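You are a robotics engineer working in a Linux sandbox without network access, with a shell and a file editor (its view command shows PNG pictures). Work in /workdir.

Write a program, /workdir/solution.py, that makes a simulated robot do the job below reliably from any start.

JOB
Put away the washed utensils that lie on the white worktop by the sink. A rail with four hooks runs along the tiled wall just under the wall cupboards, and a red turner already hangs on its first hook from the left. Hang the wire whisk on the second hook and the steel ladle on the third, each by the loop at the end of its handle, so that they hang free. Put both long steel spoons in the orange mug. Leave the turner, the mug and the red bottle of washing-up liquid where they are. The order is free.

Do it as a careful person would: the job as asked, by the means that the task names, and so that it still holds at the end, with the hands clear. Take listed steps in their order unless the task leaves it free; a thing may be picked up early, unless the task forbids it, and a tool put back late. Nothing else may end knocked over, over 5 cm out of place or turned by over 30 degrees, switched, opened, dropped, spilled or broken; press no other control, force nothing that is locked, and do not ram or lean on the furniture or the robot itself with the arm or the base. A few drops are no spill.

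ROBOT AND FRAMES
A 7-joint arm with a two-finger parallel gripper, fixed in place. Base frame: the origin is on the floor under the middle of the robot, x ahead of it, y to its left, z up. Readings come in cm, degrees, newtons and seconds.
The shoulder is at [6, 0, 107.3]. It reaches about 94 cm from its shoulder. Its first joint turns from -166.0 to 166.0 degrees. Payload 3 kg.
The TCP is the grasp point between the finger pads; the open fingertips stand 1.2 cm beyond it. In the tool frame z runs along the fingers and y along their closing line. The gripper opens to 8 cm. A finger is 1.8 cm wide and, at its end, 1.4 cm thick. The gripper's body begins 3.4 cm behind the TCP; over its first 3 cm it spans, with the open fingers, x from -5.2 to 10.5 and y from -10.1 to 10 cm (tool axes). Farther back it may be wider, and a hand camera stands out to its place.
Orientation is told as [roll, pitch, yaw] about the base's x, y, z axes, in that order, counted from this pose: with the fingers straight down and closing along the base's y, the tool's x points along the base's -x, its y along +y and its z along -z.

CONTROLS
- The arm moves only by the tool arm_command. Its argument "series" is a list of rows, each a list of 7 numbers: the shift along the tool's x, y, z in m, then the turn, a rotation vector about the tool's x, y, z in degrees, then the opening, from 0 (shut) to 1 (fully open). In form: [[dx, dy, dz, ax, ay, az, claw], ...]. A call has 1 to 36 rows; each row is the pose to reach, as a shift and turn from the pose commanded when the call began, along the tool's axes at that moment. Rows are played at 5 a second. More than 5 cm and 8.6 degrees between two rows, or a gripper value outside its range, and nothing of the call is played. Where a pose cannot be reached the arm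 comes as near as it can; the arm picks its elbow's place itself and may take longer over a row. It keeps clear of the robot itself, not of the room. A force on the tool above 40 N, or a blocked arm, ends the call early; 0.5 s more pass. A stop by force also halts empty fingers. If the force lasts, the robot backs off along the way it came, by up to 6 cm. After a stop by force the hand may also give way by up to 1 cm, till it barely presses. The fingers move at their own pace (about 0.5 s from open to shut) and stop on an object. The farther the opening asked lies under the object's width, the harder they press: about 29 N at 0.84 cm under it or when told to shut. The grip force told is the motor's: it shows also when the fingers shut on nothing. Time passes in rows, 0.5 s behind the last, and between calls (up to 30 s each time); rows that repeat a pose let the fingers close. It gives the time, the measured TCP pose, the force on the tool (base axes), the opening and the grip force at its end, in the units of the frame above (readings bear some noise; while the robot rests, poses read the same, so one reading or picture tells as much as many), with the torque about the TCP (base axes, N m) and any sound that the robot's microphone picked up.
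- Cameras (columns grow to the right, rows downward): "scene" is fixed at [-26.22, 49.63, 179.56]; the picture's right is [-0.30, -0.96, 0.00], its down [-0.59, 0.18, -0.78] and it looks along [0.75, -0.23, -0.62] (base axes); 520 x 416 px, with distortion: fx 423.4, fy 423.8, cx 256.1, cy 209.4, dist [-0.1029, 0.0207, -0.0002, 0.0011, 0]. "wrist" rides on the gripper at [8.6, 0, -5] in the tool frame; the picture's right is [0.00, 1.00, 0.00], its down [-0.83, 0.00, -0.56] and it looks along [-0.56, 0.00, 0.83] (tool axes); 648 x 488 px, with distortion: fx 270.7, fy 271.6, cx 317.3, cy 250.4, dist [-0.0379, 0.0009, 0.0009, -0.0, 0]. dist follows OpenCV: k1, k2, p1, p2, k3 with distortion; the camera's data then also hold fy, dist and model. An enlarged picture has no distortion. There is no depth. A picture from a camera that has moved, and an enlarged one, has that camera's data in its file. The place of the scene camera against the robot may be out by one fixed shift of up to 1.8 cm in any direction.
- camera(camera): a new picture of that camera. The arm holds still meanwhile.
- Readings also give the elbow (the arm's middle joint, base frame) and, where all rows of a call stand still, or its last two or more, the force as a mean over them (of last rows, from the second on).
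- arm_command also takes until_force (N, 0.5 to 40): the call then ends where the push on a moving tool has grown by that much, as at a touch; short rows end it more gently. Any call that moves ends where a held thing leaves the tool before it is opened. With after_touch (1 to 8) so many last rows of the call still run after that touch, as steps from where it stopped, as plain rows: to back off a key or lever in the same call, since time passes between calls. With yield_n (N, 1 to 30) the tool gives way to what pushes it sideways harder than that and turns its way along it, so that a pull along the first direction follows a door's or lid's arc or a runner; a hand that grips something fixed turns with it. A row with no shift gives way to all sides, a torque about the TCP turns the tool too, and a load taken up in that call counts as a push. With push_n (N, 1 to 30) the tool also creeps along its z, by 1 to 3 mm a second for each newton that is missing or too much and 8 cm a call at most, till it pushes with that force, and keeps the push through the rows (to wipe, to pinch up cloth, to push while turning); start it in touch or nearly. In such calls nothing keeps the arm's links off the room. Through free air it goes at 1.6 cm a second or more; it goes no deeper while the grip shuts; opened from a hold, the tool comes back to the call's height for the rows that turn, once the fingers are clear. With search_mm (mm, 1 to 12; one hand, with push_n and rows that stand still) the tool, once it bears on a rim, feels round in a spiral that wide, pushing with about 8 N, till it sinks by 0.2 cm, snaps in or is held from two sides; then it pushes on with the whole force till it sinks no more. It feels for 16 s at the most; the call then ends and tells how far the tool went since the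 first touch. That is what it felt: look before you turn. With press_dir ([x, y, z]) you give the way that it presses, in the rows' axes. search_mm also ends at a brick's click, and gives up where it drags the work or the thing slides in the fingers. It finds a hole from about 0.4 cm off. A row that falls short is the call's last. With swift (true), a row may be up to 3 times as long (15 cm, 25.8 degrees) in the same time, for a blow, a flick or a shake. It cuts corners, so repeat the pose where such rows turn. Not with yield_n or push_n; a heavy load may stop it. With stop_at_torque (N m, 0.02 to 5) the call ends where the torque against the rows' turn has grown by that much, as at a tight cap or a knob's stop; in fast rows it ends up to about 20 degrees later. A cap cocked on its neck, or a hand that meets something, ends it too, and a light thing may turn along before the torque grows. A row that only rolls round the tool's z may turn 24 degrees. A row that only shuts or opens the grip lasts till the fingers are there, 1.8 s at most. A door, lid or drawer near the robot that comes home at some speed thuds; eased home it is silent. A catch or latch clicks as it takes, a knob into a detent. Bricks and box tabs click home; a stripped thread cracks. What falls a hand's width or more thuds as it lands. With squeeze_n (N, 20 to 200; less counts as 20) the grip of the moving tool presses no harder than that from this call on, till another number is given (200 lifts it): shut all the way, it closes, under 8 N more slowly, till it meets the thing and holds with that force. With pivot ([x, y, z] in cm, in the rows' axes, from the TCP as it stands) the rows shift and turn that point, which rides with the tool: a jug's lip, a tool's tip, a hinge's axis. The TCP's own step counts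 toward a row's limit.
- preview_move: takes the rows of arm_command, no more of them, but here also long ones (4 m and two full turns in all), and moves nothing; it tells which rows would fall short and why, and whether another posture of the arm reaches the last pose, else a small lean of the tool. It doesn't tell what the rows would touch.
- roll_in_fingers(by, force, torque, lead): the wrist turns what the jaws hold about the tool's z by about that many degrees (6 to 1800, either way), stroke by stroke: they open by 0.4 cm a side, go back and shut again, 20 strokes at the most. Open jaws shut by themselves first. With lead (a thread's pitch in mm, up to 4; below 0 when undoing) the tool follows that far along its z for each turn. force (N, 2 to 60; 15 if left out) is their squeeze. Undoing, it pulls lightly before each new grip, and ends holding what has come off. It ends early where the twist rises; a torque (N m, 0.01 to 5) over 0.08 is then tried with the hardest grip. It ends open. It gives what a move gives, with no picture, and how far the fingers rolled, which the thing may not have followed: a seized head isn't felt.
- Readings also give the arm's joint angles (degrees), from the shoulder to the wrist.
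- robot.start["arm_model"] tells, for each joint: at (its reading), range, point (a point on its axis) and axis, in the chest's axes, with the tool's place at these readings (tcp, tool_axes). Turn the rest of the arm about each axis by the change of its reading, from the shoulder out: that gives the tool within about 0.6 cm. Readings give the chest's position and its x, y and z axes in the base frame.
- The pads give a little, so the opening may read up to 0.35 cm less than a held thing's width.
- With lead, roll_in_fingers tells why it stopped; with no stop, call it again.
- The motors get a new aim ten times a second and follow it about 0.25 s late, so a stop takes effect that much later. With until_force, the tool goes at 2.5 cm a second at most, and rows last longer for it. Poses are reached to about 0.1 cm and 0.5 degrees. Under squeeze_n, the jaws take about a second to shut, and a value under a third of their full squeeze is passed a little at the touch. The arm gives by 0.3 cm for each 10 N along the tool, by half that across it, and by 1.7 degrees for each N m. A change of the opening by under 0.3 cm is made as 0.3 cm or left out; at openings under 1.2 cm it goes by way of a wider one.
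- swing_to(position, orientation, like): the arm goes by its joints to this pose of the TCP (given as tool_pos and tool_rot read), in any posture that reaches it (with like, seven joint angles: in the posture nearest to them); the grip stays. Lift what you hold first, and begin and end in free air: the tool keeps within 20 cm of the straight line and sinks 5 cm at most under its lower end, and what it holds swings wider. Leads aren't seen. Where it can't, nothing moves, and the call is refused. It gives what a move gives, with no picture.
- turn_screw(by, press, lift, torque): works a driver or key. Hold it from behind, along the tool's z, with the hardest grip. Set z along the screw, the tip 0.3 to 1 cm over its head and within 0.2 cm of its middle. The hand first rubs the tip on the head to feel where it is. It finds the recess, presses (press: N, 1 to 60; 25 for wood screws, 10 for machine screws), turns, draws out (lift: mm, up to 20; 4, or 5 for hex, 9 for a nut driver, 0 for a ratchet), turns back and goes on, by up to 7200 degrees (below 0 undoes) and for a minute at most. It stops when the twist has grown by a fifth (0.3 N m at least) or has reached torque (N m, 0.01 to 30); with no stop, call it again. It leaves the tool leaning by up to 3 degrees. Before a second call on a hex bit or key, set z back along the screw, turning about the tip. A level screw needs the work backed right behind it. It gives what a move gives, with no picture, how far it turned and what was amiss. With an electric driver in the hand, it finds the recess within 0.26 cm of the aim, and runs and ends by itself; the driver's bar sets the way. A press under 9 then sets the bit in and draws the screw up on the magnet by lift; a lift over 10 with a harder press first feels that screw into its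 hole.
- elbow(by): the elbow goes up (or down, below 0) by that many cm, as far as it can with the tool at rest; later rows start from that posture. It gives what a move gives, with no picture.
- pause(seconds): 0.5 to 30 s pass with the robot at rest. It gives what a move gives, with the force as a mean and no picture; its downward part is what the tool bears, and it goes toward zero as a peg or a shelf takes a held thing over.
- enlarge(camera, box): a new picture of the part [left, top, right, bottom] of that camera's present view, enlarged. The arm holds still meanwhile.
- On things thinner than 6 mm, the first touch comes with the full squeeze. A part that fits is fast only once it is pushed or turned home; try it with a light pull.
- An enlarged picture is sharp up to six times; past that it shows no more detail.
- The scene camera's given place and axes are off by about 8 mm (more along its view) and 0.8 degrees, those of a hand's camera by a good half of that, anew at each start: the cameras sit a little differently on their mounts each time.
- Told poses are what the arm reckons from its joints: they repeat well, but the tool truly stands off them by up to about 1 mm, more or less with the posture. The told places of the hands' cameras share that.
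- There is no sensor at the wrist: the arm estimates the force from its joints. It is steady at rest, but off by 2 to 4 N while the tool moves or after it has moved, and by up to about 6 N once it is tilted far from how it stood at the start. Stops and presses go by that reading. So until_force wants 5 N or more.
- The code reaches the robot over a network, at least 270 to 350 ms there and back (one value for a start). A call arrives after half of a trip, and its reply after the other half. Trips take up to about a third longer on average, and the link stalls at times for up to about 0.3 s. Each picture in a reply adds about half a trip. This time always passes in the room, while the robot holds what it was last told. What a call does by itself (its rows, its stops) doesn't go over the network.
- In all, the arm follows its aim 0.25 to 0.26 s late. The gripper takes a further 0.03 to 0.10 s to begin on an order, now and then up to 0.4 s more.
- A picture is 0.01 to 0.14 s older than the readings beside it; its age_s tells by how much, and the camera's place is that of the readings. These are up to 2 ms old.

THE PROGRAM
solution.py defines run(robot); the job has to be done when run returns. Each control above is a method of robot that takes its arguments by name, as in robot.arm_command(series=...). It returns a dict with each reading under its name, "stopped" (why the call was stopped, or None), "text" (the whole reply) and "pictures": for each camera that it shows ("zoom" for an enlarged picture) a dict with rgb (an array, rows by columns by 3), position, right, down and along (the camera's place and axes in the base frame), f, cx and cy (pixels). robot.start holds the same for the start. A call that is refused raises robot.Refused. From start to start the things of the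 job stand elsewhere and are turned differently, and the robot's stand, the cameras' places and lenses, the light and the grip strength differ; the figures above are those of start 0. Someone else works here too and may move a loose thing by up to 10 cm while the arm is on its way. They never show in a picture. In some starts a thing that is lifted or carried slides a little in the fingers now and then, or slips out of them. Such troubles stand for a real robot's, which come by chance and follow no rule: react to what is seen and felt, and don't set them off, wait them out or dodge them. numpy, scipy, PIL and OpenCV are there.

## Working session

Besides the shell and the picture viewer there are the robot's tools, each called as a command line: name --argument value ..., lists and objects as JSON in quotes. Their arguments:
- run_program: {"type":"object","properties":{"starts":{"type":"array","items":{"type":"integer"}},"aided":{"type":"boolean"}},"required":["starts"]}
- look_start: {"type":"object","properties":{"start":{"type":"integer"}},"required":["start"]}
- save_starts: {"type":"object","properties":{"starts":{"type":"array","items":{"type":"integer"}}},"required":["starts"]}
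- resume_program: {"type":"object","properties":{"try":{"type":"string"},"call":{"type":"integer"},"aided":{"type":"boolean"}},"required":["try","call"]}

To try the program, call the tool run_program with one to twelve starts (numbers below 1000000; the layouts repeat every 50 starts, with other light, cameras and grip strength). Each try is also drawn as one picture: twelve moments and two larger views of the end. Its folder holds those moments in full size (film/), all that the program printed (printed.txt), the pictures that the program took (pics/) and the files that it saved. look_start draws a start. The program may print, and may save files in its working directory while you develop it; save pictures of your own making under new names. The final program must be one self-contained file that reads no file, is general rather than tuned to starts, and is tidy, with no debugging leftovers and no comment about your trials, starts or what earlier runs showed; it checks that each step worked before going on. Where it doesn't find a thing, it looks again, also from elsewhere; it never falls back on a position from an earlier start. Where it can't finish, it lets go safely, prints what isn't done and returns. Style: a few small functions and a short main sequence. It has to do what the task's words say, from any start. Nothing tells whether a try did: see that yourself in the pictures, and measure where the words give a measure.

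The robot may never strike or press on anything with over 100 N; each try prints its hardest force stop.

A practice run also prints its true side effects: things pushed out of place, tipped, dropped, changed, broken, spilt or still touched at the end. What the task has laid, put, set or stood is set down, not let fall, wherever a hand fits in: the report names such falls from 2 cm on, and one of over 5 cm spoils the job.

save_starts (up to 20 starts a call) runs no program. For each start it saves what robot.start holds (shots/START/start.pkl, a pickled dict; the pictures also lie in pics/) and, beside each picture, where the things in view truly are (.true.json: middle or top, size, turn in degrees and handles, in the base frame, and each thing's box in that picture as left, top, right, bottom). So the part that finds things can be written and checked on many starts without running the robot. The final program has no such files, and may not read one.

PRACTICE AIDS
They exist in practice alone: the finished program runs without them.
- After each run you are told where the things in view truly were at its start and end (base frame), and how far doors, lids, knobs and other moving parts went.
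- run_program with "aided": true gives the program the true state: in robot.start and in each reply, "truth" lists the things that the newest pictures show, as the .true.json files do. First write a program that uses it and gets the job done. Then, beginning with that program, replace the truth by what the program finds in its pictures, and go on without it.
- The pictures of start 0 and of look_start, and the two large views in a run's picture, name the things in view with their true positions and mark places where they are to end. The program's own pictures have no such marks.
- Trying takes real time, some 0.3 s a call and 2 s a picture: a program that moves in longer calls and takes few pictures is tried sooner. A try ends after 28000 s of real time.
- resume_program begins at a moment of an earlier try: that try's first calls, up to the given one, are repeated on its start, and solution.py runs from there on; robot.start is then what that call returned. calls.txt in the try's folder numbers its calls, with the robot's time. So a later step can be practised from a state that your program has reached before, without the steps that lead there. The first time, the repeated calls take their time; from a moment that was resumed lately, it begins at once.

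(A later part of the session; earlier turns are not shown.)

```bash
cd /workdir; cat src/d_view.py src/e_kitchen.py
```

```text
# ---------------------------------------------------------------- seeing

def camera_pose(picture):
    axes = np.column_stack([picture[k] for k in ("right", "down", "along")])
    return pose(picture["position"], Rotation.from_matrix(axes).as_matrix())


class View:
    """A picture from the hand camera, without distortion and with the hand itself masked out."""

    def __init__(self, arm, picture):
        self.arm, self.told, self.tool, self.cache = arm, camera_pose(picture), arm.measured(), {}
        self.riding = False
        self.focal = np.array([picture["f"], picture.get("fy", picture["f"])])
        self.centre = np.array([picture["cx"], picture["cy"]])
        self.rgb = np.ascontiguousarray(picture["rgb"])
        if "dist" in picture:
            K = np.r_[np.c_[np.diag(self.focal), self.centre], [Z]]
            self.rgb = cv2.undistort(self.rgb, K, np.array(picture["dist"], float))
        self.dark = np.median(self.rgb) < 25
        if self.dark:                                  # it is mostly grain then, so four pixels are made one
            self.rgb = 8 * cv2.resize(self.rgb.astype(np.float32), None, fx=0.5, fy=0.5, interpolation=cv2.INTER_AREA)
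            self.focal, self.centre = self.focal / 2, self.centre / 2 - 0.25
        self.shade = np.log(self.rgb.mean(2, dtype=np.float32) + 12)
        self.mask = np.ones(self.shade.shape, np.uint8)
        self.hide(carry_balls(arm.tool, ball_row((2.5, -9, -4.4, 1.15), (2.5, 9, -4.4, 1.15), 37)))
        self.with_fingers = self.mask
        self.hide(carry_balls(arm.tool, finger_balls(arm.width)))

    @property
    def pose(self):
        return (np.linalg.inv(self.tool) if self.riding else self.arm.base) @ self.told @ self.arm.mount

    def in_hand(self):
        """The same view in the tool's frame, for the fingers and what they hold."""
        twin = copy.copy(self)
        twin.riding, twin.mask, twin.cache = True, self.with_fingers, {}
        return twin

    def in_colour(self):
        """The same view with orange for dark."""
        twin, logs = copy.copy(self), np.log(self.rgb.astype(np.float32) + 12)
        twin.shade, twin.cache = (logs[..., 2] - logs[..., 0]) / 2, {}
        return twin

    def hide(self, balls):
        """Leave out what these balls cover."""
        self.mask, self.cache = self.mask.copy(), {}
        for pixel, depth, radius in zip(*self.project(balls[:, :3]), balls[:, 3]):
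            if depth > 1:
                cv2.circle(self.mask, tuple(pixel.astype(int)), int((radius + 0.5) * self.focal[0] / depth), 0, -1)

    def project(self, points):
        """Pixels and depths of points."""
        seen = carry(np.linalg.inv(self.pose), points)
        return self.focal * seen[..., :2] / np.maximum(seen[..., 2:], 0.01) + self.centre, seen[..., 2]

    def sample(self, image, points):
        """What an image that goes with this view holds at a 2-D array of points; 0 out of view."""
        pixels = np.clip(self.project(points)[0], -9, 9999).astype(np.float32)
        return cv2.remap(image, pixels, None, cv2.INTER_LINEAR)

    def shows(self, points):
        """The share of the points that are in view."""
        return self.sample(self.mask, np.reshape(points, (1, -1, 3))).mean()

    def slopes(self, blur):
        """The gradient of the brightness less its soft part, which shadows make, measured against the contrast nearby."""
        if blur not in self.cache:
            sharp = self.shade - ndimage.gaussian_filter(self.shade, 2.5 * blur)
            slope = np.dstack([ndimage.gaussian_filter(sharp, blur, order) for order in ((0, 1), (1, 0))]) * blur * 1.5
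            nearby = np.sqrt(ndimage.gaussian_filter((slope ** 2).sum(2), 3 * blur))
            self.cache[blur] = slope * (self.mask / (nearby + 0.012))[..., None]
        return self.cache[blur]

    def flat_slopes(self, grid):
        """The direction of the brightness's gradient on a level grid."""
        slope = np.dstack([ndimage.gaussian_filter(self.sample(self.shade, grid), 0.8, order) for order in ((1, 0), (0, 1))])
        return slope * cv2.erode(self.sample(self.mask, grid), np.ones((5, 5)))[..., None] / (np.linalg.norm(slope, axis=2, keepdims=True) + 0.025)

    def edge_fit(self, outline, poses, blur, flipped, slack):
        """How well each point of an outline lies on an edge, give or take so many blurs, for each of n poses: n x points.

        A row of an outline is a point on a rod's axis, the rod's direction, its radius, whose sign picks the side,
        and the face of a flat part that it borders, for the sides change places when that is seen from behind.
        The thing should be darker than its ground; the reverse counts by the factor 'flipped'."""
        seen = (np.linalg.inv(self.pose) @ poses).astype(np.float32)
        axes, outline = seen[:, :3, :3].transpose(0, 2, 1), outline.astype(np.float32)
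        points = outline[:, :3] @ axes + seen[:, None, :3, 3]
        across = np.cross(outline[:, 3:6] @ axes, points)
        across /= np.linalg.norm(across, axis=2, keepdims=True) + 1e-6
        across[(outline[:, 7:] @ axes * points).sum(2) > 0] *= -1
        points += across * outline[:, 6:7]
        pixels = self.focal * points[..., :2] / np.maximum(points[..., 2:], 0.01) + self.centre
        outward = across[..., :2] * np.sign(outline[:, 6:7]) / (np.linalg.norm(across[..., :2], axis=2, keepdims=True) + 1e-6)
        pixels, best = np.clip(pixels, -999, 9999).astype(np.float32), -9
        for k in np.linspace(-slack, slack, 2 * int(np.ceil(slack / 2)) + 1).tolist():
            slope = cv2.remap(self.slopes(blur), pixels + k * blur * outward, None, cv2.INTER_LINEAR)
            rise = slope[..., 0] * outward[..., 0] + slope[..., 1] * outward[..., 1]
            skew = np.abs(slope[..., 0] * outward[..., 1] - slope[..., 1] * outward[..., 0])
            best = np.maximum(best, (np.maximum(rise, -flipped * rise) - skew) * (1 - (k / (slack + 2)) ** 2))
        return best


def edge(*corners, spacing=0.4):
    """The outline of an edge through the corners, with the darker side on its right as seen from above."""
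    return rod(*[(*corner, 1e-4) for corner in corners], spacing=spacing, sides=(1,))


def rod(*corners, spacing=0.4, sides=(1, -1), face=(0, 0, 0)):
    """The outline of a round rod through the corners (x, y, z, radius)."""
    corners = np.array(corners, float)
    run = np.r_[0, np.cumsum(np.linalg.norm(np.diff(corners[:, :3], axis=0), axis=1))]
    knots = np.linspace(0, run[-1], int(run[-1] / spacing) + 2)
    line = np.column_stack([np.interp(knots, run, column) for column in corners.T])
    middle, direction = (line[1:] + line[:-1]) / 2, unit(np.diff(line[:, :3], axis=0))
    return np.vstack([np.c_[middle[:, :3], direction, side * middle[:, 3], np.tile(face, (len(middle), 1))] for side in sides])


def moved(T, outline):
    return np.c_[carry(T, outline[:, :3]), outline[:, 3:6] @ T[:3, :3].T, outline[:, 6], outline[:, 7:] @ T[:3, :3].T]


def arc(radius_x, radius_y, first=360, last=0, count=17):
    angles = np.radians(np.linspace(first, last, count))
    return np.c_[radius_x * np.cos(angles), radius_y * np.sin(angles), np.zeros(count)]


def match(views, outline, poses, blur, flipped=0.5, slack=0):
    return np.mean([view.edge_fit(outline, poses, blur, flipped, slack).mean(1) for view in views], 0)


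def likeliest(found):
    """Of pairs of a pose and a score, that with the highest score."""
    return max(found, key=lambda one: one[1])


def nudges(sixes):
    poses = np.tile(np.eye(4), (len(sixes), 1, 1))
    poses[:, :3, 3], poses[:, :3, :3] = sixes[:, :3], Rotation.from_rotvec(sixes[:, 3:], degrees=True).as_matrix()
    return poses


def fit(views, outline, start, spread, blur=1.1, flipped=0.5, tries=4, toll=0.002):
    """The pose near the start at which an outline matches best, and how well.

    It is sought within a spread along and about the start's axes; to go that far along one costs the toll."""
    spread, found = np.asarray(spread, float), []
    pixels = [views[0].project(carry(start @ T, outline[::5, :3]))[0] for T in nudges(RANDOM.normal(0, spread, (20, 6)))]
    widest = np.clip(2 * np.median(np.linalg.norm(np.std(pixels, 0), axis=1)) / blur, 2, 16)
    for attempt in range(tries):
        mean, scatter = RANDOM.normal(0, 0.5 * (attempt > 0), 6), np.eye(6)
        for slack in [*np.geomspace(widest, 2, int(np.log2(widest)))[attempt % 2:], 0]:
            for _ in range(6):
                draws = np.vstack([mean, RANDOM.multivariate_normal(mean, scatter, 120)])
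                scores = match(views, outline, start @ nudges(draws * spread), blur, flipped, slack) - (draws ** 2 * toll).sum(1)
                elite = draws[np.argsort(-scores)[:15]]
                scatter = 0.15 * scatter + (elite - mean).T @ (elite - mean) / len(elite)
                mean = elite.mean(0)
            scatter = 4 * scatter + 0.002 * np.eye(6)
        found.append((start @ nudge(elite[0] * spread), scores.max()))
    return likeliest(found)


def flat_grid(corners, height, cell):
    xs, ys = (np.arange(low, high, cell) for low, high in zip(*corners))
    return np.stack(np.meshgrid(xs, ys, [height], indexing="ij"), -1)[:, :, 0]


def search(slopes, grid, outline, yaws, count):
    """The likeliest poses of a flat outline, given the slopes of the brightness on a level grid."""
    cell = grid[1, 0, 0] - grid[0, 0, 0]
    reach = int(np.linalg.norm(outline[:, :2], axis=1).max() / cell + np.abs(outline[:, 6]).max() / cell) + 2
    best, best_yaw = np.zeros(grid.shape[:2]), np.zeros(grid.shape[:2])
    for yaw in yaws:
        turned = moved(turn(Z, yaw), outline)
        outward = np.cross(Z, turned[:, 3:6])
        cells = ((turned[:, :3] + outward * outline[:, 6:7]) / cell).round().astype(int) + reach
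        stencil = np.zeros((2 * reach + 1, 2 * reach + 1, 3), np.float32)
        stencil[cells[:, 0], cells[:, 1]] = outward * np.sign(outline[:, 6:7])
        scores = sum(cv2.filter2D(slopes[..., k], -1, stencil[..., k], borderType=cv2.BORDER_CONSTANT) for k in (0, 1))
        scores /= np.count_nonzero(stencil.any(2))
        best_yaw[scores > best] = yaw
        best = np.maximum(best, scores)
    found = []
    for _ in range(count):
        j, i = cv2.minMaxLoc(best)[3]
        found.append(pose(grid[i, j]) @ turn(Z, best_yaw[i, j]))
        cv2.circle(best, (j, i), 8, 0, -1)
    return found


# ---------------------------------------------------------------- the camera's seat and the kitchen's place

PAD = np.array([(0.865, 4.15, 0.92), (0.865, 4.92, 0.92), (0.865, 4.94, -0.6), (0.865, 4.83, -0.6), (-0.865, 4.83, -0.6), (-0.865, 4, -0.6)])
PADS_OUTLINE = np.vstack([edge(*PAD, spacing=0.06), edge(*PAD[::-1] * (1, -1, 1), spacing=0.06)])
KITCHEN_OUTLINE = np.vstack([
    edge((FRONT, 60, WORKTOP), (FRONT, RIGHT_END, WORKTOP), (-26, RIGHT_END, WORKTOP), spacing=2),
    edge(*[(SINK[i], SINK[j], WORKTOP + 0.1) for i, j in ((1, 2), (0, 2), (0, 3), (1, 3))], spacing=1.5),
    edge((-24.2, -67, WORKTOP), (-24.2, -45, WORKTOP), spacing=1.5),
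    edge((-37, -86, WORKTOP), (-37, -74, WORKTOP), spacing=1.5)])


def calibrate(arm, views):
    """Find how the hand camera truly sits, from where it sees the pads of the open fingers."""
    along = pose(axes=arm.lens[:3, :3])
    pads, _ = fit([view.in_hand() for view in views], moved(np.linalg.inv(along), PADS_OUTLINE), along, (0.35, 0.35, 0.5, 0, 0, 0.6), flipped=0)
    arm.mount = arm.mount @ between(arm.lens, along @ between(pads, arm.lens))


def find_kitchen(view):
    """The likeliest poses of the kitchen in the robot's frame, by the edges of the worktop and of the sink."""
    grid = flat_grid(((-20, -130), (130, 130)), WORKTOP, 1)
    middle = pose((-45, -20, WORKTOP))
    guesses = search(view.flat_slopes(grid), grid, moved(np.linalg.inv(middle), KITCHEN_OUTLINE), np.arange(-60, 150, 1.5), 6)
    return [refine_kitchen([view], guess @ np.linalg.inv(middle)) for guess in guesses]


def refine_kitchen(views, guess):
    middle = pose((-45, -20, 0))
    outline = moved(np.linalg.inv(middle), KITCHEN_OUTLINE)
    return fit(views, outline, guess @ middle, (0.8, 0.8, 0, 0, 0, 0.8), flipped=0, tries=1)[0] @ np.linalg.inv(middle)
```

```bash
cd /workdir; cat src/f_things.py src/g_survey.py
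```

```text
# ---------------------------------------------------------------- the things

class Kind:
    """A kind of thing.  Its origin is at the end of its handle, and its x axis points out of that end."""

    def __init__(self, outline, balls, rests, width=0.0, shown=None, play=None):
        self.outline, self.balls = np.vstack(outline), np.vstack(balls)
        self.rests = [pose((WORKTOP + height) * Z) @ turn(Y, pitch) @ turn(X, roll) for height, pitch, roll in rests]  # the usual one first
        self.width, self.opening = width, width + 1.8  # where it is gripped
        self.shown, self.play = shown, play            # the outline that shows in the hand, and the slips that it can tell


def strip(*corners, spacing=0.4, rim=1e-4):
    """The outline of a flat strip, given the corners of its left edge with x growing."""
    left = np.array([(x, y - rim, z, rim) for x, y, z in corners])
    return np.vstack([rod(*side, spacing=spacing, sides=(1,), face=Z) for side in (left, left[::-1] * (1, -1, 1, 1))])


WHISK = Kind([rod((-11.3, 0, 0, 1.03), (-1, 0, 0, 1.03)), edge((-0.8, 0.9, 0), (-0.8, -0.9, 0), spacing=0.15),
              rod((-26.3, 0, 0, 2.35), (-24, 0, 0, 2.75), (-22, 0, 0, 2.55), (-20, 0, 0, 2.1), (-16, 0, 0, 1.15), (-12, 0, 0, 0.6), spacing=0.6)],
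             [ball_row((-3, 0, 0, 1.1), (-16, 0, 0, 1.1), 8), ball_row((-19, 0, 0, 2), (-25, 0, 0, 3.2), 4)],
             [(0.98, 4.1, 0)], width=2.08, shown=rod((-5, 0, 0, 1.04), (-1.1, 0, 0, 1.04), spacing=0.1), play=(0, 0.15, 0, 0, 0, 0.4))
WHISK_LOOP = np.vstack([rod((-0.6, 0, -0.43, 0.1), *np.c_[carry(turn(X, 90), arc(0.5, 0.5, -90, 90, 9)), np.full(9, 0.1)], (-0.6, 0, 0.43, 0.1), spacing=0.06),
                        rod((-6, 0, 0, 1.04), (-1.1, 0, 0, 1.04), spacing=0.12)])
DOME = np.array([(-0.98, 1, 0.17), (-0.88, 0.92, 0.17), (-0.78, 0.77, 0.17), (-0.61, 0.48, 0.17), (-0.545, 0.25, 0.17)])
WHISK_END = np.vstack([edge(*DOME, spacing=0.04), edge(*DOME[::-1] * (1, -1, 1), spacing=0.04)])
LADLE_STRIP = [(-17.4, 0.53, 0.9), (-16, 0.55, 0.87), (-15, 0.565, 0.87), (-13, 0.6, 0.87), (-11, 0.645, 0.87), (-9.3, 0.688, 0.87)]
LADLE_ROLLED = np.array([(1.6, -4.3, 30), (1.55, -1.3, 54), (1.2, 5, 84), (1.3, 11.6, 115), (1.3, 16.8, 150)])
LADLE_BOWL = np.array([-26, 0, 5.3])
LADLE = Kind([strip((-22, 0.5, 1.1), *LADLE_STRIP, (-5, 0.83, 0.87), (-2.4, 0.96, 0.87), (0.3, 1.02, 0.87), rim=0.1),
              moved(pose((-25.3, 0, 5.5)) @ turn(Y, 86), rod(*np.c_[arc(4, 4, count=33), np.full(33, 0.05)], spacing=0.5, sides=(1,), face=Z)),
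              rod((-27.8, 0, 5.2, 3.7), (-25.5, 0, 5.5, 4.1), spacing=0.3)],
             [ball_row((-3, 0, 0.9, 1), (-24, 0, 1.2, 1), 12), carry_balls(pose((-27, 0, 5.3)) @ turn(Y, 82), np.c_[arc(2.3, 2.3, count=7), np.full(7, 2.3)])],
             [(1.6, -5.3, 0), (1, 19, 180), *LADLE_ROLLED, *LADLE_ROLLED * (1, 1, -1)],
             width=1.14, shown=strip(*LADLE_STRIP, spacing=0.1), play=(0, 0.2, 0.4, 0, 7, 0.7))
SPOON_HANDLE = strip((-15.8, 0.29, 0), (0, 0.46, 0), spacing=0.5)
SPOON = Kind([SPOON_HANDLE, moved(pose((-18.35, 0, 0)), edge(*arc(2.58, 1.98, 345, 15), spacing=0.3)), edge((0, 0.46, 0), (0, -0.46, 0), spacing=0.15)],
             [ball_row((-0.4, 0, 0, 0.5), (-15.4, 0, 0, 0.5), 16), np.c_[arc(1.8, 1.2, count=9) - (18.35, 0, 0), np.full(9, 0.8)]],
             [(0.3, 1.2, 0)], width=0.82, play=(0.5, 0.2, 0, 0, 0, 0.8),
             shown=np.vstack([SPOON_HANDLE, edge((0, 0.46, 0), (0, -0.46, 0), spacing=0.06)]))
MUG_HANDLE = np.array([(4.2, 0, -1.5, 0.55), (6.4, 0, -1.5, 0.55), (7.3, 0, -2.6, 0.55), (7.2, 0, -5, 0.55), (6, 0, -6.6, 0.55), (4.2, 0, -7, 0.55)])
MUG = Kind([rod(*np.c_[arc(3.88, 3.88, count=49), np.full(49, 0.18)], spacing=0.2), rod((0, 0, -8, 3.9), (0, 0, -0.5, 4)), rod(*MUG_HANDLE, spacing=0.25)],
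           [np.c_[arc(3.3, 3.3, count=13) - (0, 0, z), np.full(13, 1)] for z in (0.8, 2.8, 4.8, 6.8)] + [MUG_HANDLE + (0, 0, 0, 0.4)],
           [(9.3, 0, 0)])
SINK_BOX = [(SINK[0], SINK[2], 0), (SINK[1], SINK[3], 99)]
WORK_AREA = ((FRONT - 12, RIGHT_END - 6), (WALL - 1, 0))


def on_worktop(points, margin):
    balls = np.c_[points, np.full(len(points), margin)]
    return points[:, 0].min() > FRONT + margin and points[:, 1].min() > RIGHT_END + margin and gap_to_boxes(balls, np.array([SINK_BOX])) > 0


def may_lie(kind, place):
    """Whether the worktop bears a thing in this pose, with nothing in its way."""
    balls = carry_balls(place, kind.balls)
    return on_worktop(np.average(balls[:, :3], 0, balls[:, 3])[None], 0.1) and gap_to_boxes(balls, FURNITURE[2:]) > -2


def level(place):
    """The frame on the floor under a thing, with its heading."""
    return pose(place[:3, 3] * (1, 1, 0)) @ turn(Z, heading(place[:3, 0]))


def roll_of(place):
    """By how much a thing is rolled about its handle."""
    return np.degrees(np.arctan2(place[2, 1], place[2, 2]))


def settle(view, kind, guess, spread=1.0, tries=4):
    """The pose near the guess in which a thing lies on the worktop, and how well it matches there."""
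    middle = level(guess) @ pose(kind.outline[:, :3].mean(0) * (1, 1, 0) + WORKTOP * Z)
    found, score = fit([view], moved(between(middle, guess), kind.outline), middle, np.multiply((0.8, 0.4, 0, 0, 0, 2.5), spread), tries=tries)
    return found @ between(middle, guess), score


def likeness(views, kind, place):
    """How well a thing in this pose agrees with the views; the weakest quarter of its outline counts most."""
    outline = kind.outline
    shown = sum(view.sample(view.mask, carry(place, outline[None, :, :3]))[0].astype(float) for view in views)
    scores = sum(view.edge_fit(outline, place[None], 1.1, 0.5, 1)[0] for view in views) / np.maximum(shown, 1)
    left = outline[:, 1] + outline[:, 3] * outline[:, 6] > 0
    quarters = 2 * left + (outline[:, 0] > np.median(outline[:, 0]))
    return (scores.mean() + min(scores[quarters == k].mean() for k in range(4))) / 2


def bare_grid(height):
    """A level grid at a height over the worktop, and which of its cells are clear of its edges and of the furniture."""
    grid = flat_grid(WORK_AREA, WORKTOP, 0.35)
    bare = gap_to_boxes(np.dstack([grid, np.ones(grid.shape[:2])])[:, :, None], np.r_[FURNITURE[2:], [SINK_BOX]]) > 0
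    return grid + height * Z, bare & (np.abs(grid[..., 0] - FRONT) > 1) & (grid[..., 1] > RIGHT_END + 1)


def sightings(views, kind):
    """Poses in which a thing of this kind may lie on the worktop, each with how well it matches."""
    grid, bare = bare_grid(np.median(carry(kind.rests[0], kind.outline[:, :3])[:, 2]) - WORKTOP)
    for view in views:
        for guess in search(view.flat_slopes(grid) * bare[..., None], grid, kind.outline, range(0, 360, 3), 3):
            place = settle(view, kind, level(guess) @ kind.rests[0], 0.6, 1)[0]
            yield place, likeness(views, kind, place)


def dark_patches(views):
    """The three darkest patches of the size of the ladle's bowl: the points under them, and how dark they are."""
    grid, bare = bare_grid(4.3)
    shown = np.array([view.sample(view.mask, grid) * bare * (grid[..., 0] > FRONT) for view in views])
    shades = [ndimage.gaussian_filter(view.sample(view.shade, grid), 0.7) for view in views]
    dark = np.clip([2 * cv2.morphologyEx(shade, cv2.MORPH_BLACKHAT, np.ones((33, 33))) - 0.6 for shade in shades], 0, 1)
    patches = ndimage.gaussian_filter((shown * dark).sum(0) / np.maximum(shown.sum(0), 1), 6)
    for _ in range(3):
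        _, darkness, _, (j, i) = cv2.minMaxLoc(patches)
        cv2.circle(patches, (j, i), 16, 0, -1)
        yield grid[i, j] * (1, 1, 0), darkness


def ladle_sightings(views):
    """The ladle may have rolled on its bowl, so that is sought first, and then the handle all round it."""
    around = np.array([[turn(Z, yaw) @ pose(-carry(rest, LADLE_BOWL) * (1, 1, 0)) @ rest for yaw in np.arange(0, 360, 1.5)] for rest in LADLE.rests])
    for patch, darkness in dark_patches(views):
        poses = pose(patch) @ around
        scores = np.array([match(views, LADLE.outline, row, 1.1, slack=4) for row in poses])
        for k, view in itertools.product(np.argsort(-scores.max(1))[:4], views):
            place = settle(view, LADLE, poses[k, scores[k].argmax()], 0.6, 1)[0]
            astray = np.linalg.norm((carry(place, LADLE_BOWL) - patch)[:2])
            yield place, (scores[k].max() + likeness(views, LADLE, place)) / 2 - 0.03 * astray ** 2 + 0.4 * (darkness - 0.5)


def spot(views, kind):
    """The pose in which a thing of this kind most likely lies on the worktop, and how well it matches."""
    found = ladle_sightings(views) if kind is LADLE else sightings(views, kind)
    return likeliest((place, score * may_lie(kind, place)) for place, score in found)


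# ---------------------------------------------------------------- taking stock

KINDS = {"mug": MUG, "ladle": LADLE, "first spoon": SPOON, "second spoon": SPOON, "whisk": WHISK}
SURVEYS = [[(-22, -16, -12, 3), (-38, -24, -12, 3), (-38, -48, -12, 3), (-44, -68, -8, 3)],       # spots, and how far aside to look from
           [(-16, -12, -20, -8), (-18, -32, -16, 8), (-42, -18, 0, -8), (-42, -42, 0, 10), (-42, -62, -14, 12)]]


def get_bearings(arm):
    """Find the kitchen, turning the hand on the spot until one pose of it matches far better than any other."""
    views, guesses = [], []
    for swivel in (0, -70, -70, 210):
        if swivel:
            by_the_mast = gap_to_balls(carry_balls(arm.tool, HAND_BALLS), STAND_BALLS) < 1
            arm.swing(arm.joints, np.clip(arm.joints + (-15 * by_the_mast, 0, 0, 0, 0, 0, swivel), LOWEST, HIGHEST))
        views.append(arm.look())
        calibrate(arm, views)
        guesses += find_kitchen(views[-1])
        scores = len(views) * match(views, KITCHEN_OUTLINE, np.array(guesses), 1.1, 0, 2)
        kitchen = guesses[scores.argmax()]
        rivals = [score for guess, score in zip(guesses, scores) if np.linalg.norm(guess - kitchen) > 8]
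        note("kitchen", scores.max(), max([0.3, *rivals]), as_six(kitchen))
        if scores.max() > max([0.3, *rivals]) + 0.2:
            break
    if scores.max() < 0.5:
        raise Failed("the worktop is not in view")
    arm.base = np.linalg.inv(kitchen)


def look_down(arm, spot, height, aside=0 * X):
    """Go where the camera looks down at a spot on the worktop, from as nearly above it as the arm can."""
    spot = np.r_[spot[:2], WORKTOP]
    home = unit(np.r_[(carry(arm.base, SHOULDER) - spot)[:2], 0])
    arm.face(spot, [spot + aside + back * home + (height - back / 4) * Z for back in range(0, 40, 5)])


def survey(arm, stowed, stations):
    """Look over the whole worktop, and give the poses of what lies there."""
    views = []
    for station in stations:
        look_down(arm, station, 42, (*station[2:], 0))
        views.append(arm.look())
    calibrate(arm, views)
    arm.base = np.linalg.inv(refine_kitchen(views, np.eye(4))) @ arm.base
    places, due = {}, [name for name in KINDS if name not in stowed]
    for least, names in ((0.25, ["mug"]), (0.6, due), (0.4, due), (0.55, [name for name in stowed if KINDS[name] is SPOON])):
        for name in [name for name in names if name not in places]:  # the clearest first, lest one be taken for another
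            kind = KINDS[name]
            place, score = spot([view.in_colour() for view in views] if kind is MUG else views, kind)
            note("spot", name, score, place[:2, 3], heading(place[:3, 0]))
            if score > least:
                places[name], arm.clutter[name] = place, carry_balls(place, kind.balls)
                for view in views:
                    view.hide(arm.clutter[name])
    return places
```

```bash
cd /workdir; cat src/h_pick.py
```

```text
# ---------------------------------------------------------------- picking up and laying down

FINGERTIPS = np.array(list(itertools.product((-0.9, 0.9), (-1, 1), [1.2])))
LADLE_RIDGE = [(0, -0.1, 1.53), (0, 0, 1.73), (30, 1, 2.11), (54, 1.97, 2.47), (84, 3.34, 2.77),     # as the ladle rolls, how far aside
               (115, 4.99, 3.32), (150, 7.05, 3.43), (180, 8.73, 3.01)]                              # and up its handle's edge is


def grip(along, slant, roll=0.0, height=0.0, swivel=0.0):
    """The tool's pose on a handle, so far from its end, with the camera on the end's side."""
    return pose((-along, 0, height)) @ turn(Z, swivel) @ turn(X, 180 + roll) @ turn(Y, slant)


def grips(kind, place):
    """Ways to take a thing that lies in this pose, with their costs.  The ladle must be held where it balances."""
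    if kind is WHISK:
        roll = roll_of(place)
        return [(abs(along - 9) + abs(lean - roll - 5) / 5 - slant / 10, grip(along, slant, lean - roll))
                for along in (8, 9) for slant in (18, 26) for lean in range(-15, 16, 6)]
    if kind is LADLE:
        return [(cost + abs(swivel) / 5, grip(along, slant, 0, 0.12 + 0.043 * along, swivel)) for swivel in (-8, 0, 8)
                for cost, along, slant in ((0, 19.2, -3), (1, 19.2, -9), (1.5, 18.5, 0), (3, 17.5, -3), (4, 16.8, 0))]
    return [(abs(along - 5) / 3 + abs(swivel) / 10 - slant / 10, grip(along, slant - 1.2, 0, 0, swivel))
            for along in (2, 3, 4, 5, 6) for slant in (-3, -9) for swivel in (-15, 0, 15)]


def on_top(tool, kind):
    """The pose, raised till the fingertips just clear the worktop; for a flat spoon they press on it lightly."""
    lowest = carry(tool, FINGERTIPS * (1, kind.opening / 2 + 1.3, 1))[:, 2].min()
    return pose(max(0, WORKTOP + (-0.13 if kind is SPOON else 0.08) - lowest) * Z) @ tool


def overlooking(tool, place):
    """A pose above a grip from which the camera sees the handle up to its end."""
    return back(tool, 12) @ pose(max(0, between(tool, place)[0, 3] - 6) * X)


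def plan_grip(arm, name, place):
    """The handiest grip on a thing, as a pose on the thing, and the posture from which to come down to it."""
    kind = KINDS[name]
    place = level(place) @ LADLE.rests[0] if kind is LADLE else place
    costs, tools = zip(*[(cost, on_top(place @ hold, kind)) for cost, hold in grips(kind, place)])
    with arm.allowing(name):
        order = arm.ranked(tools, costs, kind.opening)
        ways = [[overlooking(tools[k], place), back(tools[k], 4), tools[k], pose(13 * Z) @ tools[k]] for k in order]
        number, joints = arm.plan(ways, kind.opening)
    return between(place, tools[order[number]]), joints


def can_grip(arm, name, place):
    with contextlib.suppress(Failed):
        return bool(plan_grip(arm, name, place))


def align_end(view, place, guess):
    """A spoon's pose, slid along the handle to where its end shows, or to where that was guessed if it is out of view."""
    along, slides = unit(place[:3, 0] * (1, 1, 0)), np.linspace(-4, 4, 321)
    poses = np.array([pose(along * (slide + along @ (guess - place)[:3, 3])) @ place for slide in slides])
    return poses[np.argmax(match([view], SPOON.outline[SPOON.outline[:, 0] == 0], poses, 1.1) - 0.1 * np.abs(slides))]


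def look_closely(arm, name, place, again=False):
    """Where a thing lies now, as seen from here, after a guess.  Looking again, from nearer, only tells how far aside."""
    kind = KINDS[name]
    spread, rests = ((0, 0.4, 0, 0, 0, 0.4), kind.rests[:1]) if again else (1, kind.rests)
    view = arm.look(carry(place, kind.outline[:, :3]), 0.8 if again else 2)
    if arm.holding:
        view.hide(carry_balls(arm.tool @ arm.held, KINDS[arm.holding].balls))
    view = view.in_colour() if kind is MUG else view
    found, _ = likeliest(settle(view, kind, level(place) @ rest, spread) for rest in rests)
    score = match([view], kind.outline, found[None], 1.1, slack=2)[0] / max(view.shows(carry(found, kind.outline[:, :3])), 0.25)
    note("close", name, score, as_six(between(place, found)), roll_of(found), view.index)
    if score < 0.5:
        raise Failed(f"the {name} is no longer where it was seen")
    if kind is SPOON:
        found = align_end(view, found, place)
        note("end", between(place, found)[0, 3], view.shows(carry(found, [1.5 * X])))
    arm.clutter[name] = carry_balls(found, kind.balls)
    return found @ turn(X, roll_of(place)) if kind is WHISK else found


def find_loop(arm, place):
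    """The whisk's pose with its loop in the x-z plane, from a look at the loop from each side."""
    views = []
    for side in (-1, 1):
        look_down(arm, place[:3, 3], 20, carry(place, (-3, side * 11, 0)) * (1, 1, 0) - place[:3, 3] * (1, 1, 0))
        place = look_closely(arm, "whisk", place)
        views.append(arm.look(carry(place, [(0.5, 0, 0), (-3, 0, 0)]), 1.5))
    place = fit(views, WHISK_LOOP, place, (0.2, 0.15, 0.15, 20, 0.5, 1), 2, tries=2)[0]
    place, score = likeliest(fit(views, WHISK_LOOP, place @ turn(X, roll), (0.1, 0.05, 0.05, 10, 0.3, 0.5), 1.5, tries=1) for roll in range(0, 180, 36))
    note("loop", score, place[:3, 3], roll_of(place), view_ids(views))
    if score < 0.3:
        raise Failed("the whisk's loop can't be made out")
    return place @ turn(X, 180 * (place[2, 2] < 0))


def check_grip(arm, name):
    if abs(arm.width - KINDS[name].width) > 0.4:
        raise Failed(f"the {name} is not between the fingers")


def end_shift(view, held):
    """How far along its handle the held whisk has slid, and how clearly the domed end of that shows."""
    slides = np.linspace(-3, 3, 301)
    scores = match([view], WHISK_END, np.array([held @ pose(slide * X) for slide in slides]), 1.2, 1, 3)
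    best = np.argmax(scores - 0.05 * np.abs(slides))
    return slides[best], scores[best]


def see_held(arm):
    """Bring the held thing's pose up to date."""
    name, held, kind = arm.holding, arm.held, KINDS[arm.holding]
    check_grip(arm, name)
    view = arm.look(carry(arm.tool @ held, [*kind.shown[:, :3], *[X] * (kind is WHISK)]), 1).in_hand()
    facing = held @ turn(X, np.degrees(np.arctan(held[1, 2] / held[1, 1])))
    pinch = facing @ pose(np.linalg.inv(facing)[:3, 3])
    found, score = fit([view], moved(between(pinch, facing), kind.shown), pinch, kind.play, 1.2, flipped=1, toll=0.01)
    held = found @ between(pinch, held)
    note("held", name, score, as_six(between(pinch, found)), arm.width, view.index)
    if kind is WHISK:
        shift, score = end_shift(view, found @ between(pinch, facing))
        held = held @ pose(shift * X)
        note("bar", shift, score)
    if score > 0.3:
        take_hold(arm, name, held)
    elif not view.dark:
        raise Failed(f"the {name} has shifted in the fingers")


def take_hold(arm, name, held):
    balls = KINDS[name].balls
    arm.holding, arm.held, arm.load = name, held, carry_balls(held, balls[balls[:, 0] < -5])


def right_ladle(arm, place):
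    """Roll the ladle back towards lying on its handle: the shut fingertips press on the upper edge of that and draw it aside.

    From far over it is only rolled to its last stop but one, for it easily goes too far."""
    side, roll = np.sign(roll_of(place)), abs(roll_of(place))
    stages = [(side * aside, WORKTOP + height) for angle, aside, height in LADLE_RIDGE if 30 * (roll > 45) <= angle < roll + 1][::-1]
    path = np.array([stages[0] + np.array((0, 8)), stages[0] + np.array((0, 1)), *stages])
    ridge = level(place @ pose((-9, side * 0.69, 0.97))) @ pose((path[0, 0] - 0.3 * side) * Y)
    ways = [[ridge @ pose((0, -aside, height)) @ grip(0, -4, swivel=swivel) @ pose(-1.2 * Z) for aside, height in path]
            for swivel in (0, -15, 15, -30, 30)]
    with arm.allowing("ladle"):
        number, joints = arm.plan(ways, 0, 12)
    arm.travel(joints)
    arm.move(openings=(0, 0))
    arm.approach(ways[number][1])
    arm.move(*ways[number][2:], step=0.12, until_force=16)
    note("righted", roll_of(place), arm.reading["ft_force"], arm.reading["stopped"], (arm.tool - ways[number][-1])[:3, 3])
    arm.move(pose(Z) @ arm.aim, step=0.2)
    arm.move(back(arm.aim, 11), openings=[8])
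    return level(place) @ pose(0.6 * (path[0, 0] - path[-1, 0]) * Y) @ LADLE.rests[0]


def come_over(arm, name, place):
    """Bring the hand over a thing; gives where that lies now, and the grip as a pose on it."""
    for _ in range(4):
        hold, joints = plan_grip(arm, name, place)
        arm.travel(joints)
        place = look_closely(arm, name, place)
        if name != "ladle" or abs(roll_of(place)) < 15:
            return place, hold
        place = right_ladle(arm, place)
    raise Failed("the ladle will not lie on its handle")


def close_on(arm, name, place):
    """Shut the fingers on a thing that lies on the worktop; gives its pose in the tool's frame."""
    kind = KINDS[name]
    place, hold = come_over(arm, name, place)
    arm.opening = kind.opening
    arm.approach(back(on_top(place @ hold, kind), 4))
    place = look_closely(arm, name, place, again=True)
    tool = on_top(place @ hold, kind)
    arm.move(*[back(tool, distance) for distance in (4, 0.6, 0.4, 0.3, 0.2, 0.1, 0)], step=0.7, until_force=10)
    note("down", as_six(between(tool, arm.tool)), arm.reading["ft_force"], arm.reading["stopped"])
    if np.linalg.norm(between(tool, arm.tool)[:3, 3]) > 0.5:
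        raise Failed(f"the fingers met something on their way to the {name}")
    with contextlib.suppress(Failed):                  # fingers that rub on the worktop can jolt the arm to a stop
        arm.move(openings=[0])
    arm.move(openings=(0, 0))
    note("grip", arm.width, arm.reading["grip_force"])
    check_grip(arm, name)
    held = between(arm.tool, place)
    held = turn(Z, -heading(held[:3, 0])) @ held
    held[1, 3] = 0
    return held


def pick(arm, name, place):
    """Lift a thing off the worktop."""
    if name == "whisk":
        place = find_loop(arm, place)
    take_hold(arm, name, close_on(arm, name, place))
    del arm.clutter[name]
    arm.move(pose(2 * Z) @ arm.aim, step=0.7)
    arm.move(pose(11 * Z) @ arm.aim, step=2)
    see_held(arm)


def lay_down(arm):
    """Lay the held thing on a free part of the worktop; the whisk with its loop as upright as the hand can turn it."""
    name, kind = arm.holding, KINDS[arm.holding]
    options = [(np.hypot(x + 35, y + 26) / 10 + abs(yaw) / 90 + abs(roll) / 6,
                pose((x, y, 0)) @ turn(Z, yaw) @ pose(13 * X) @ kind.rests[0] @ turn(X, roll))
               for x in range(-45, -24, 5) for y in range(-56, -13, 6) for yaw in (0, 90, -90, 180)
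               for roll in (range(-90, 90, 6) if kind is WHISK else [0])]
    costs, places = zip(*[(cost, place) for cost, place in options if on_worktop(carry(place, kind.balls[:, :3]), 4)])
    tools = [on_top(arm.tool_for(place), kind) for place in places]
    costs = costs + 8 * np.exp(-arm.gap(placed(np.array(places), kind.balls), FURNITURE[2:]) / 3)
    order = [k for k in arm.ranked(tools, costs, kind.opening) if tools[k][2, 2] < -0.5]
    number, joints = arm.plan([[pose(13 * Z) @ tools[k], tools[k]] for k in order], kind.opening, 11)
    note("lay down", name, as_six(places[order[number]]))
    arm.travel(joints)
    arm.move(tools[order[number]], step=0.4, until_force=12)
    arm.clutter[name] = carry_balls(places[order[number]], kind.balls)
    arm.release([kind.opening] * 3, 11)


def free_hand(arm):
    """Lay down what the hand may hold, or else draw it clear of things."""
    arm.move(openings=[arm.opening] * 2)
    if arm.holding and arm.width > 0.12:
        lay_down(arm)
    elif arm.opening < 7.5:
        arm.holding, arm.load = None, NO_BALLS
        rooms = arm.hand_room(np.array([back(arm.aim, distance) for distance in range(9)]))
        arm.release([min(8, arm.width + 1.2)] * 2, np.minimum(rooms, 3).argmax() if arm.aim[2, 3] > OVER_THINGS else 9)
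```

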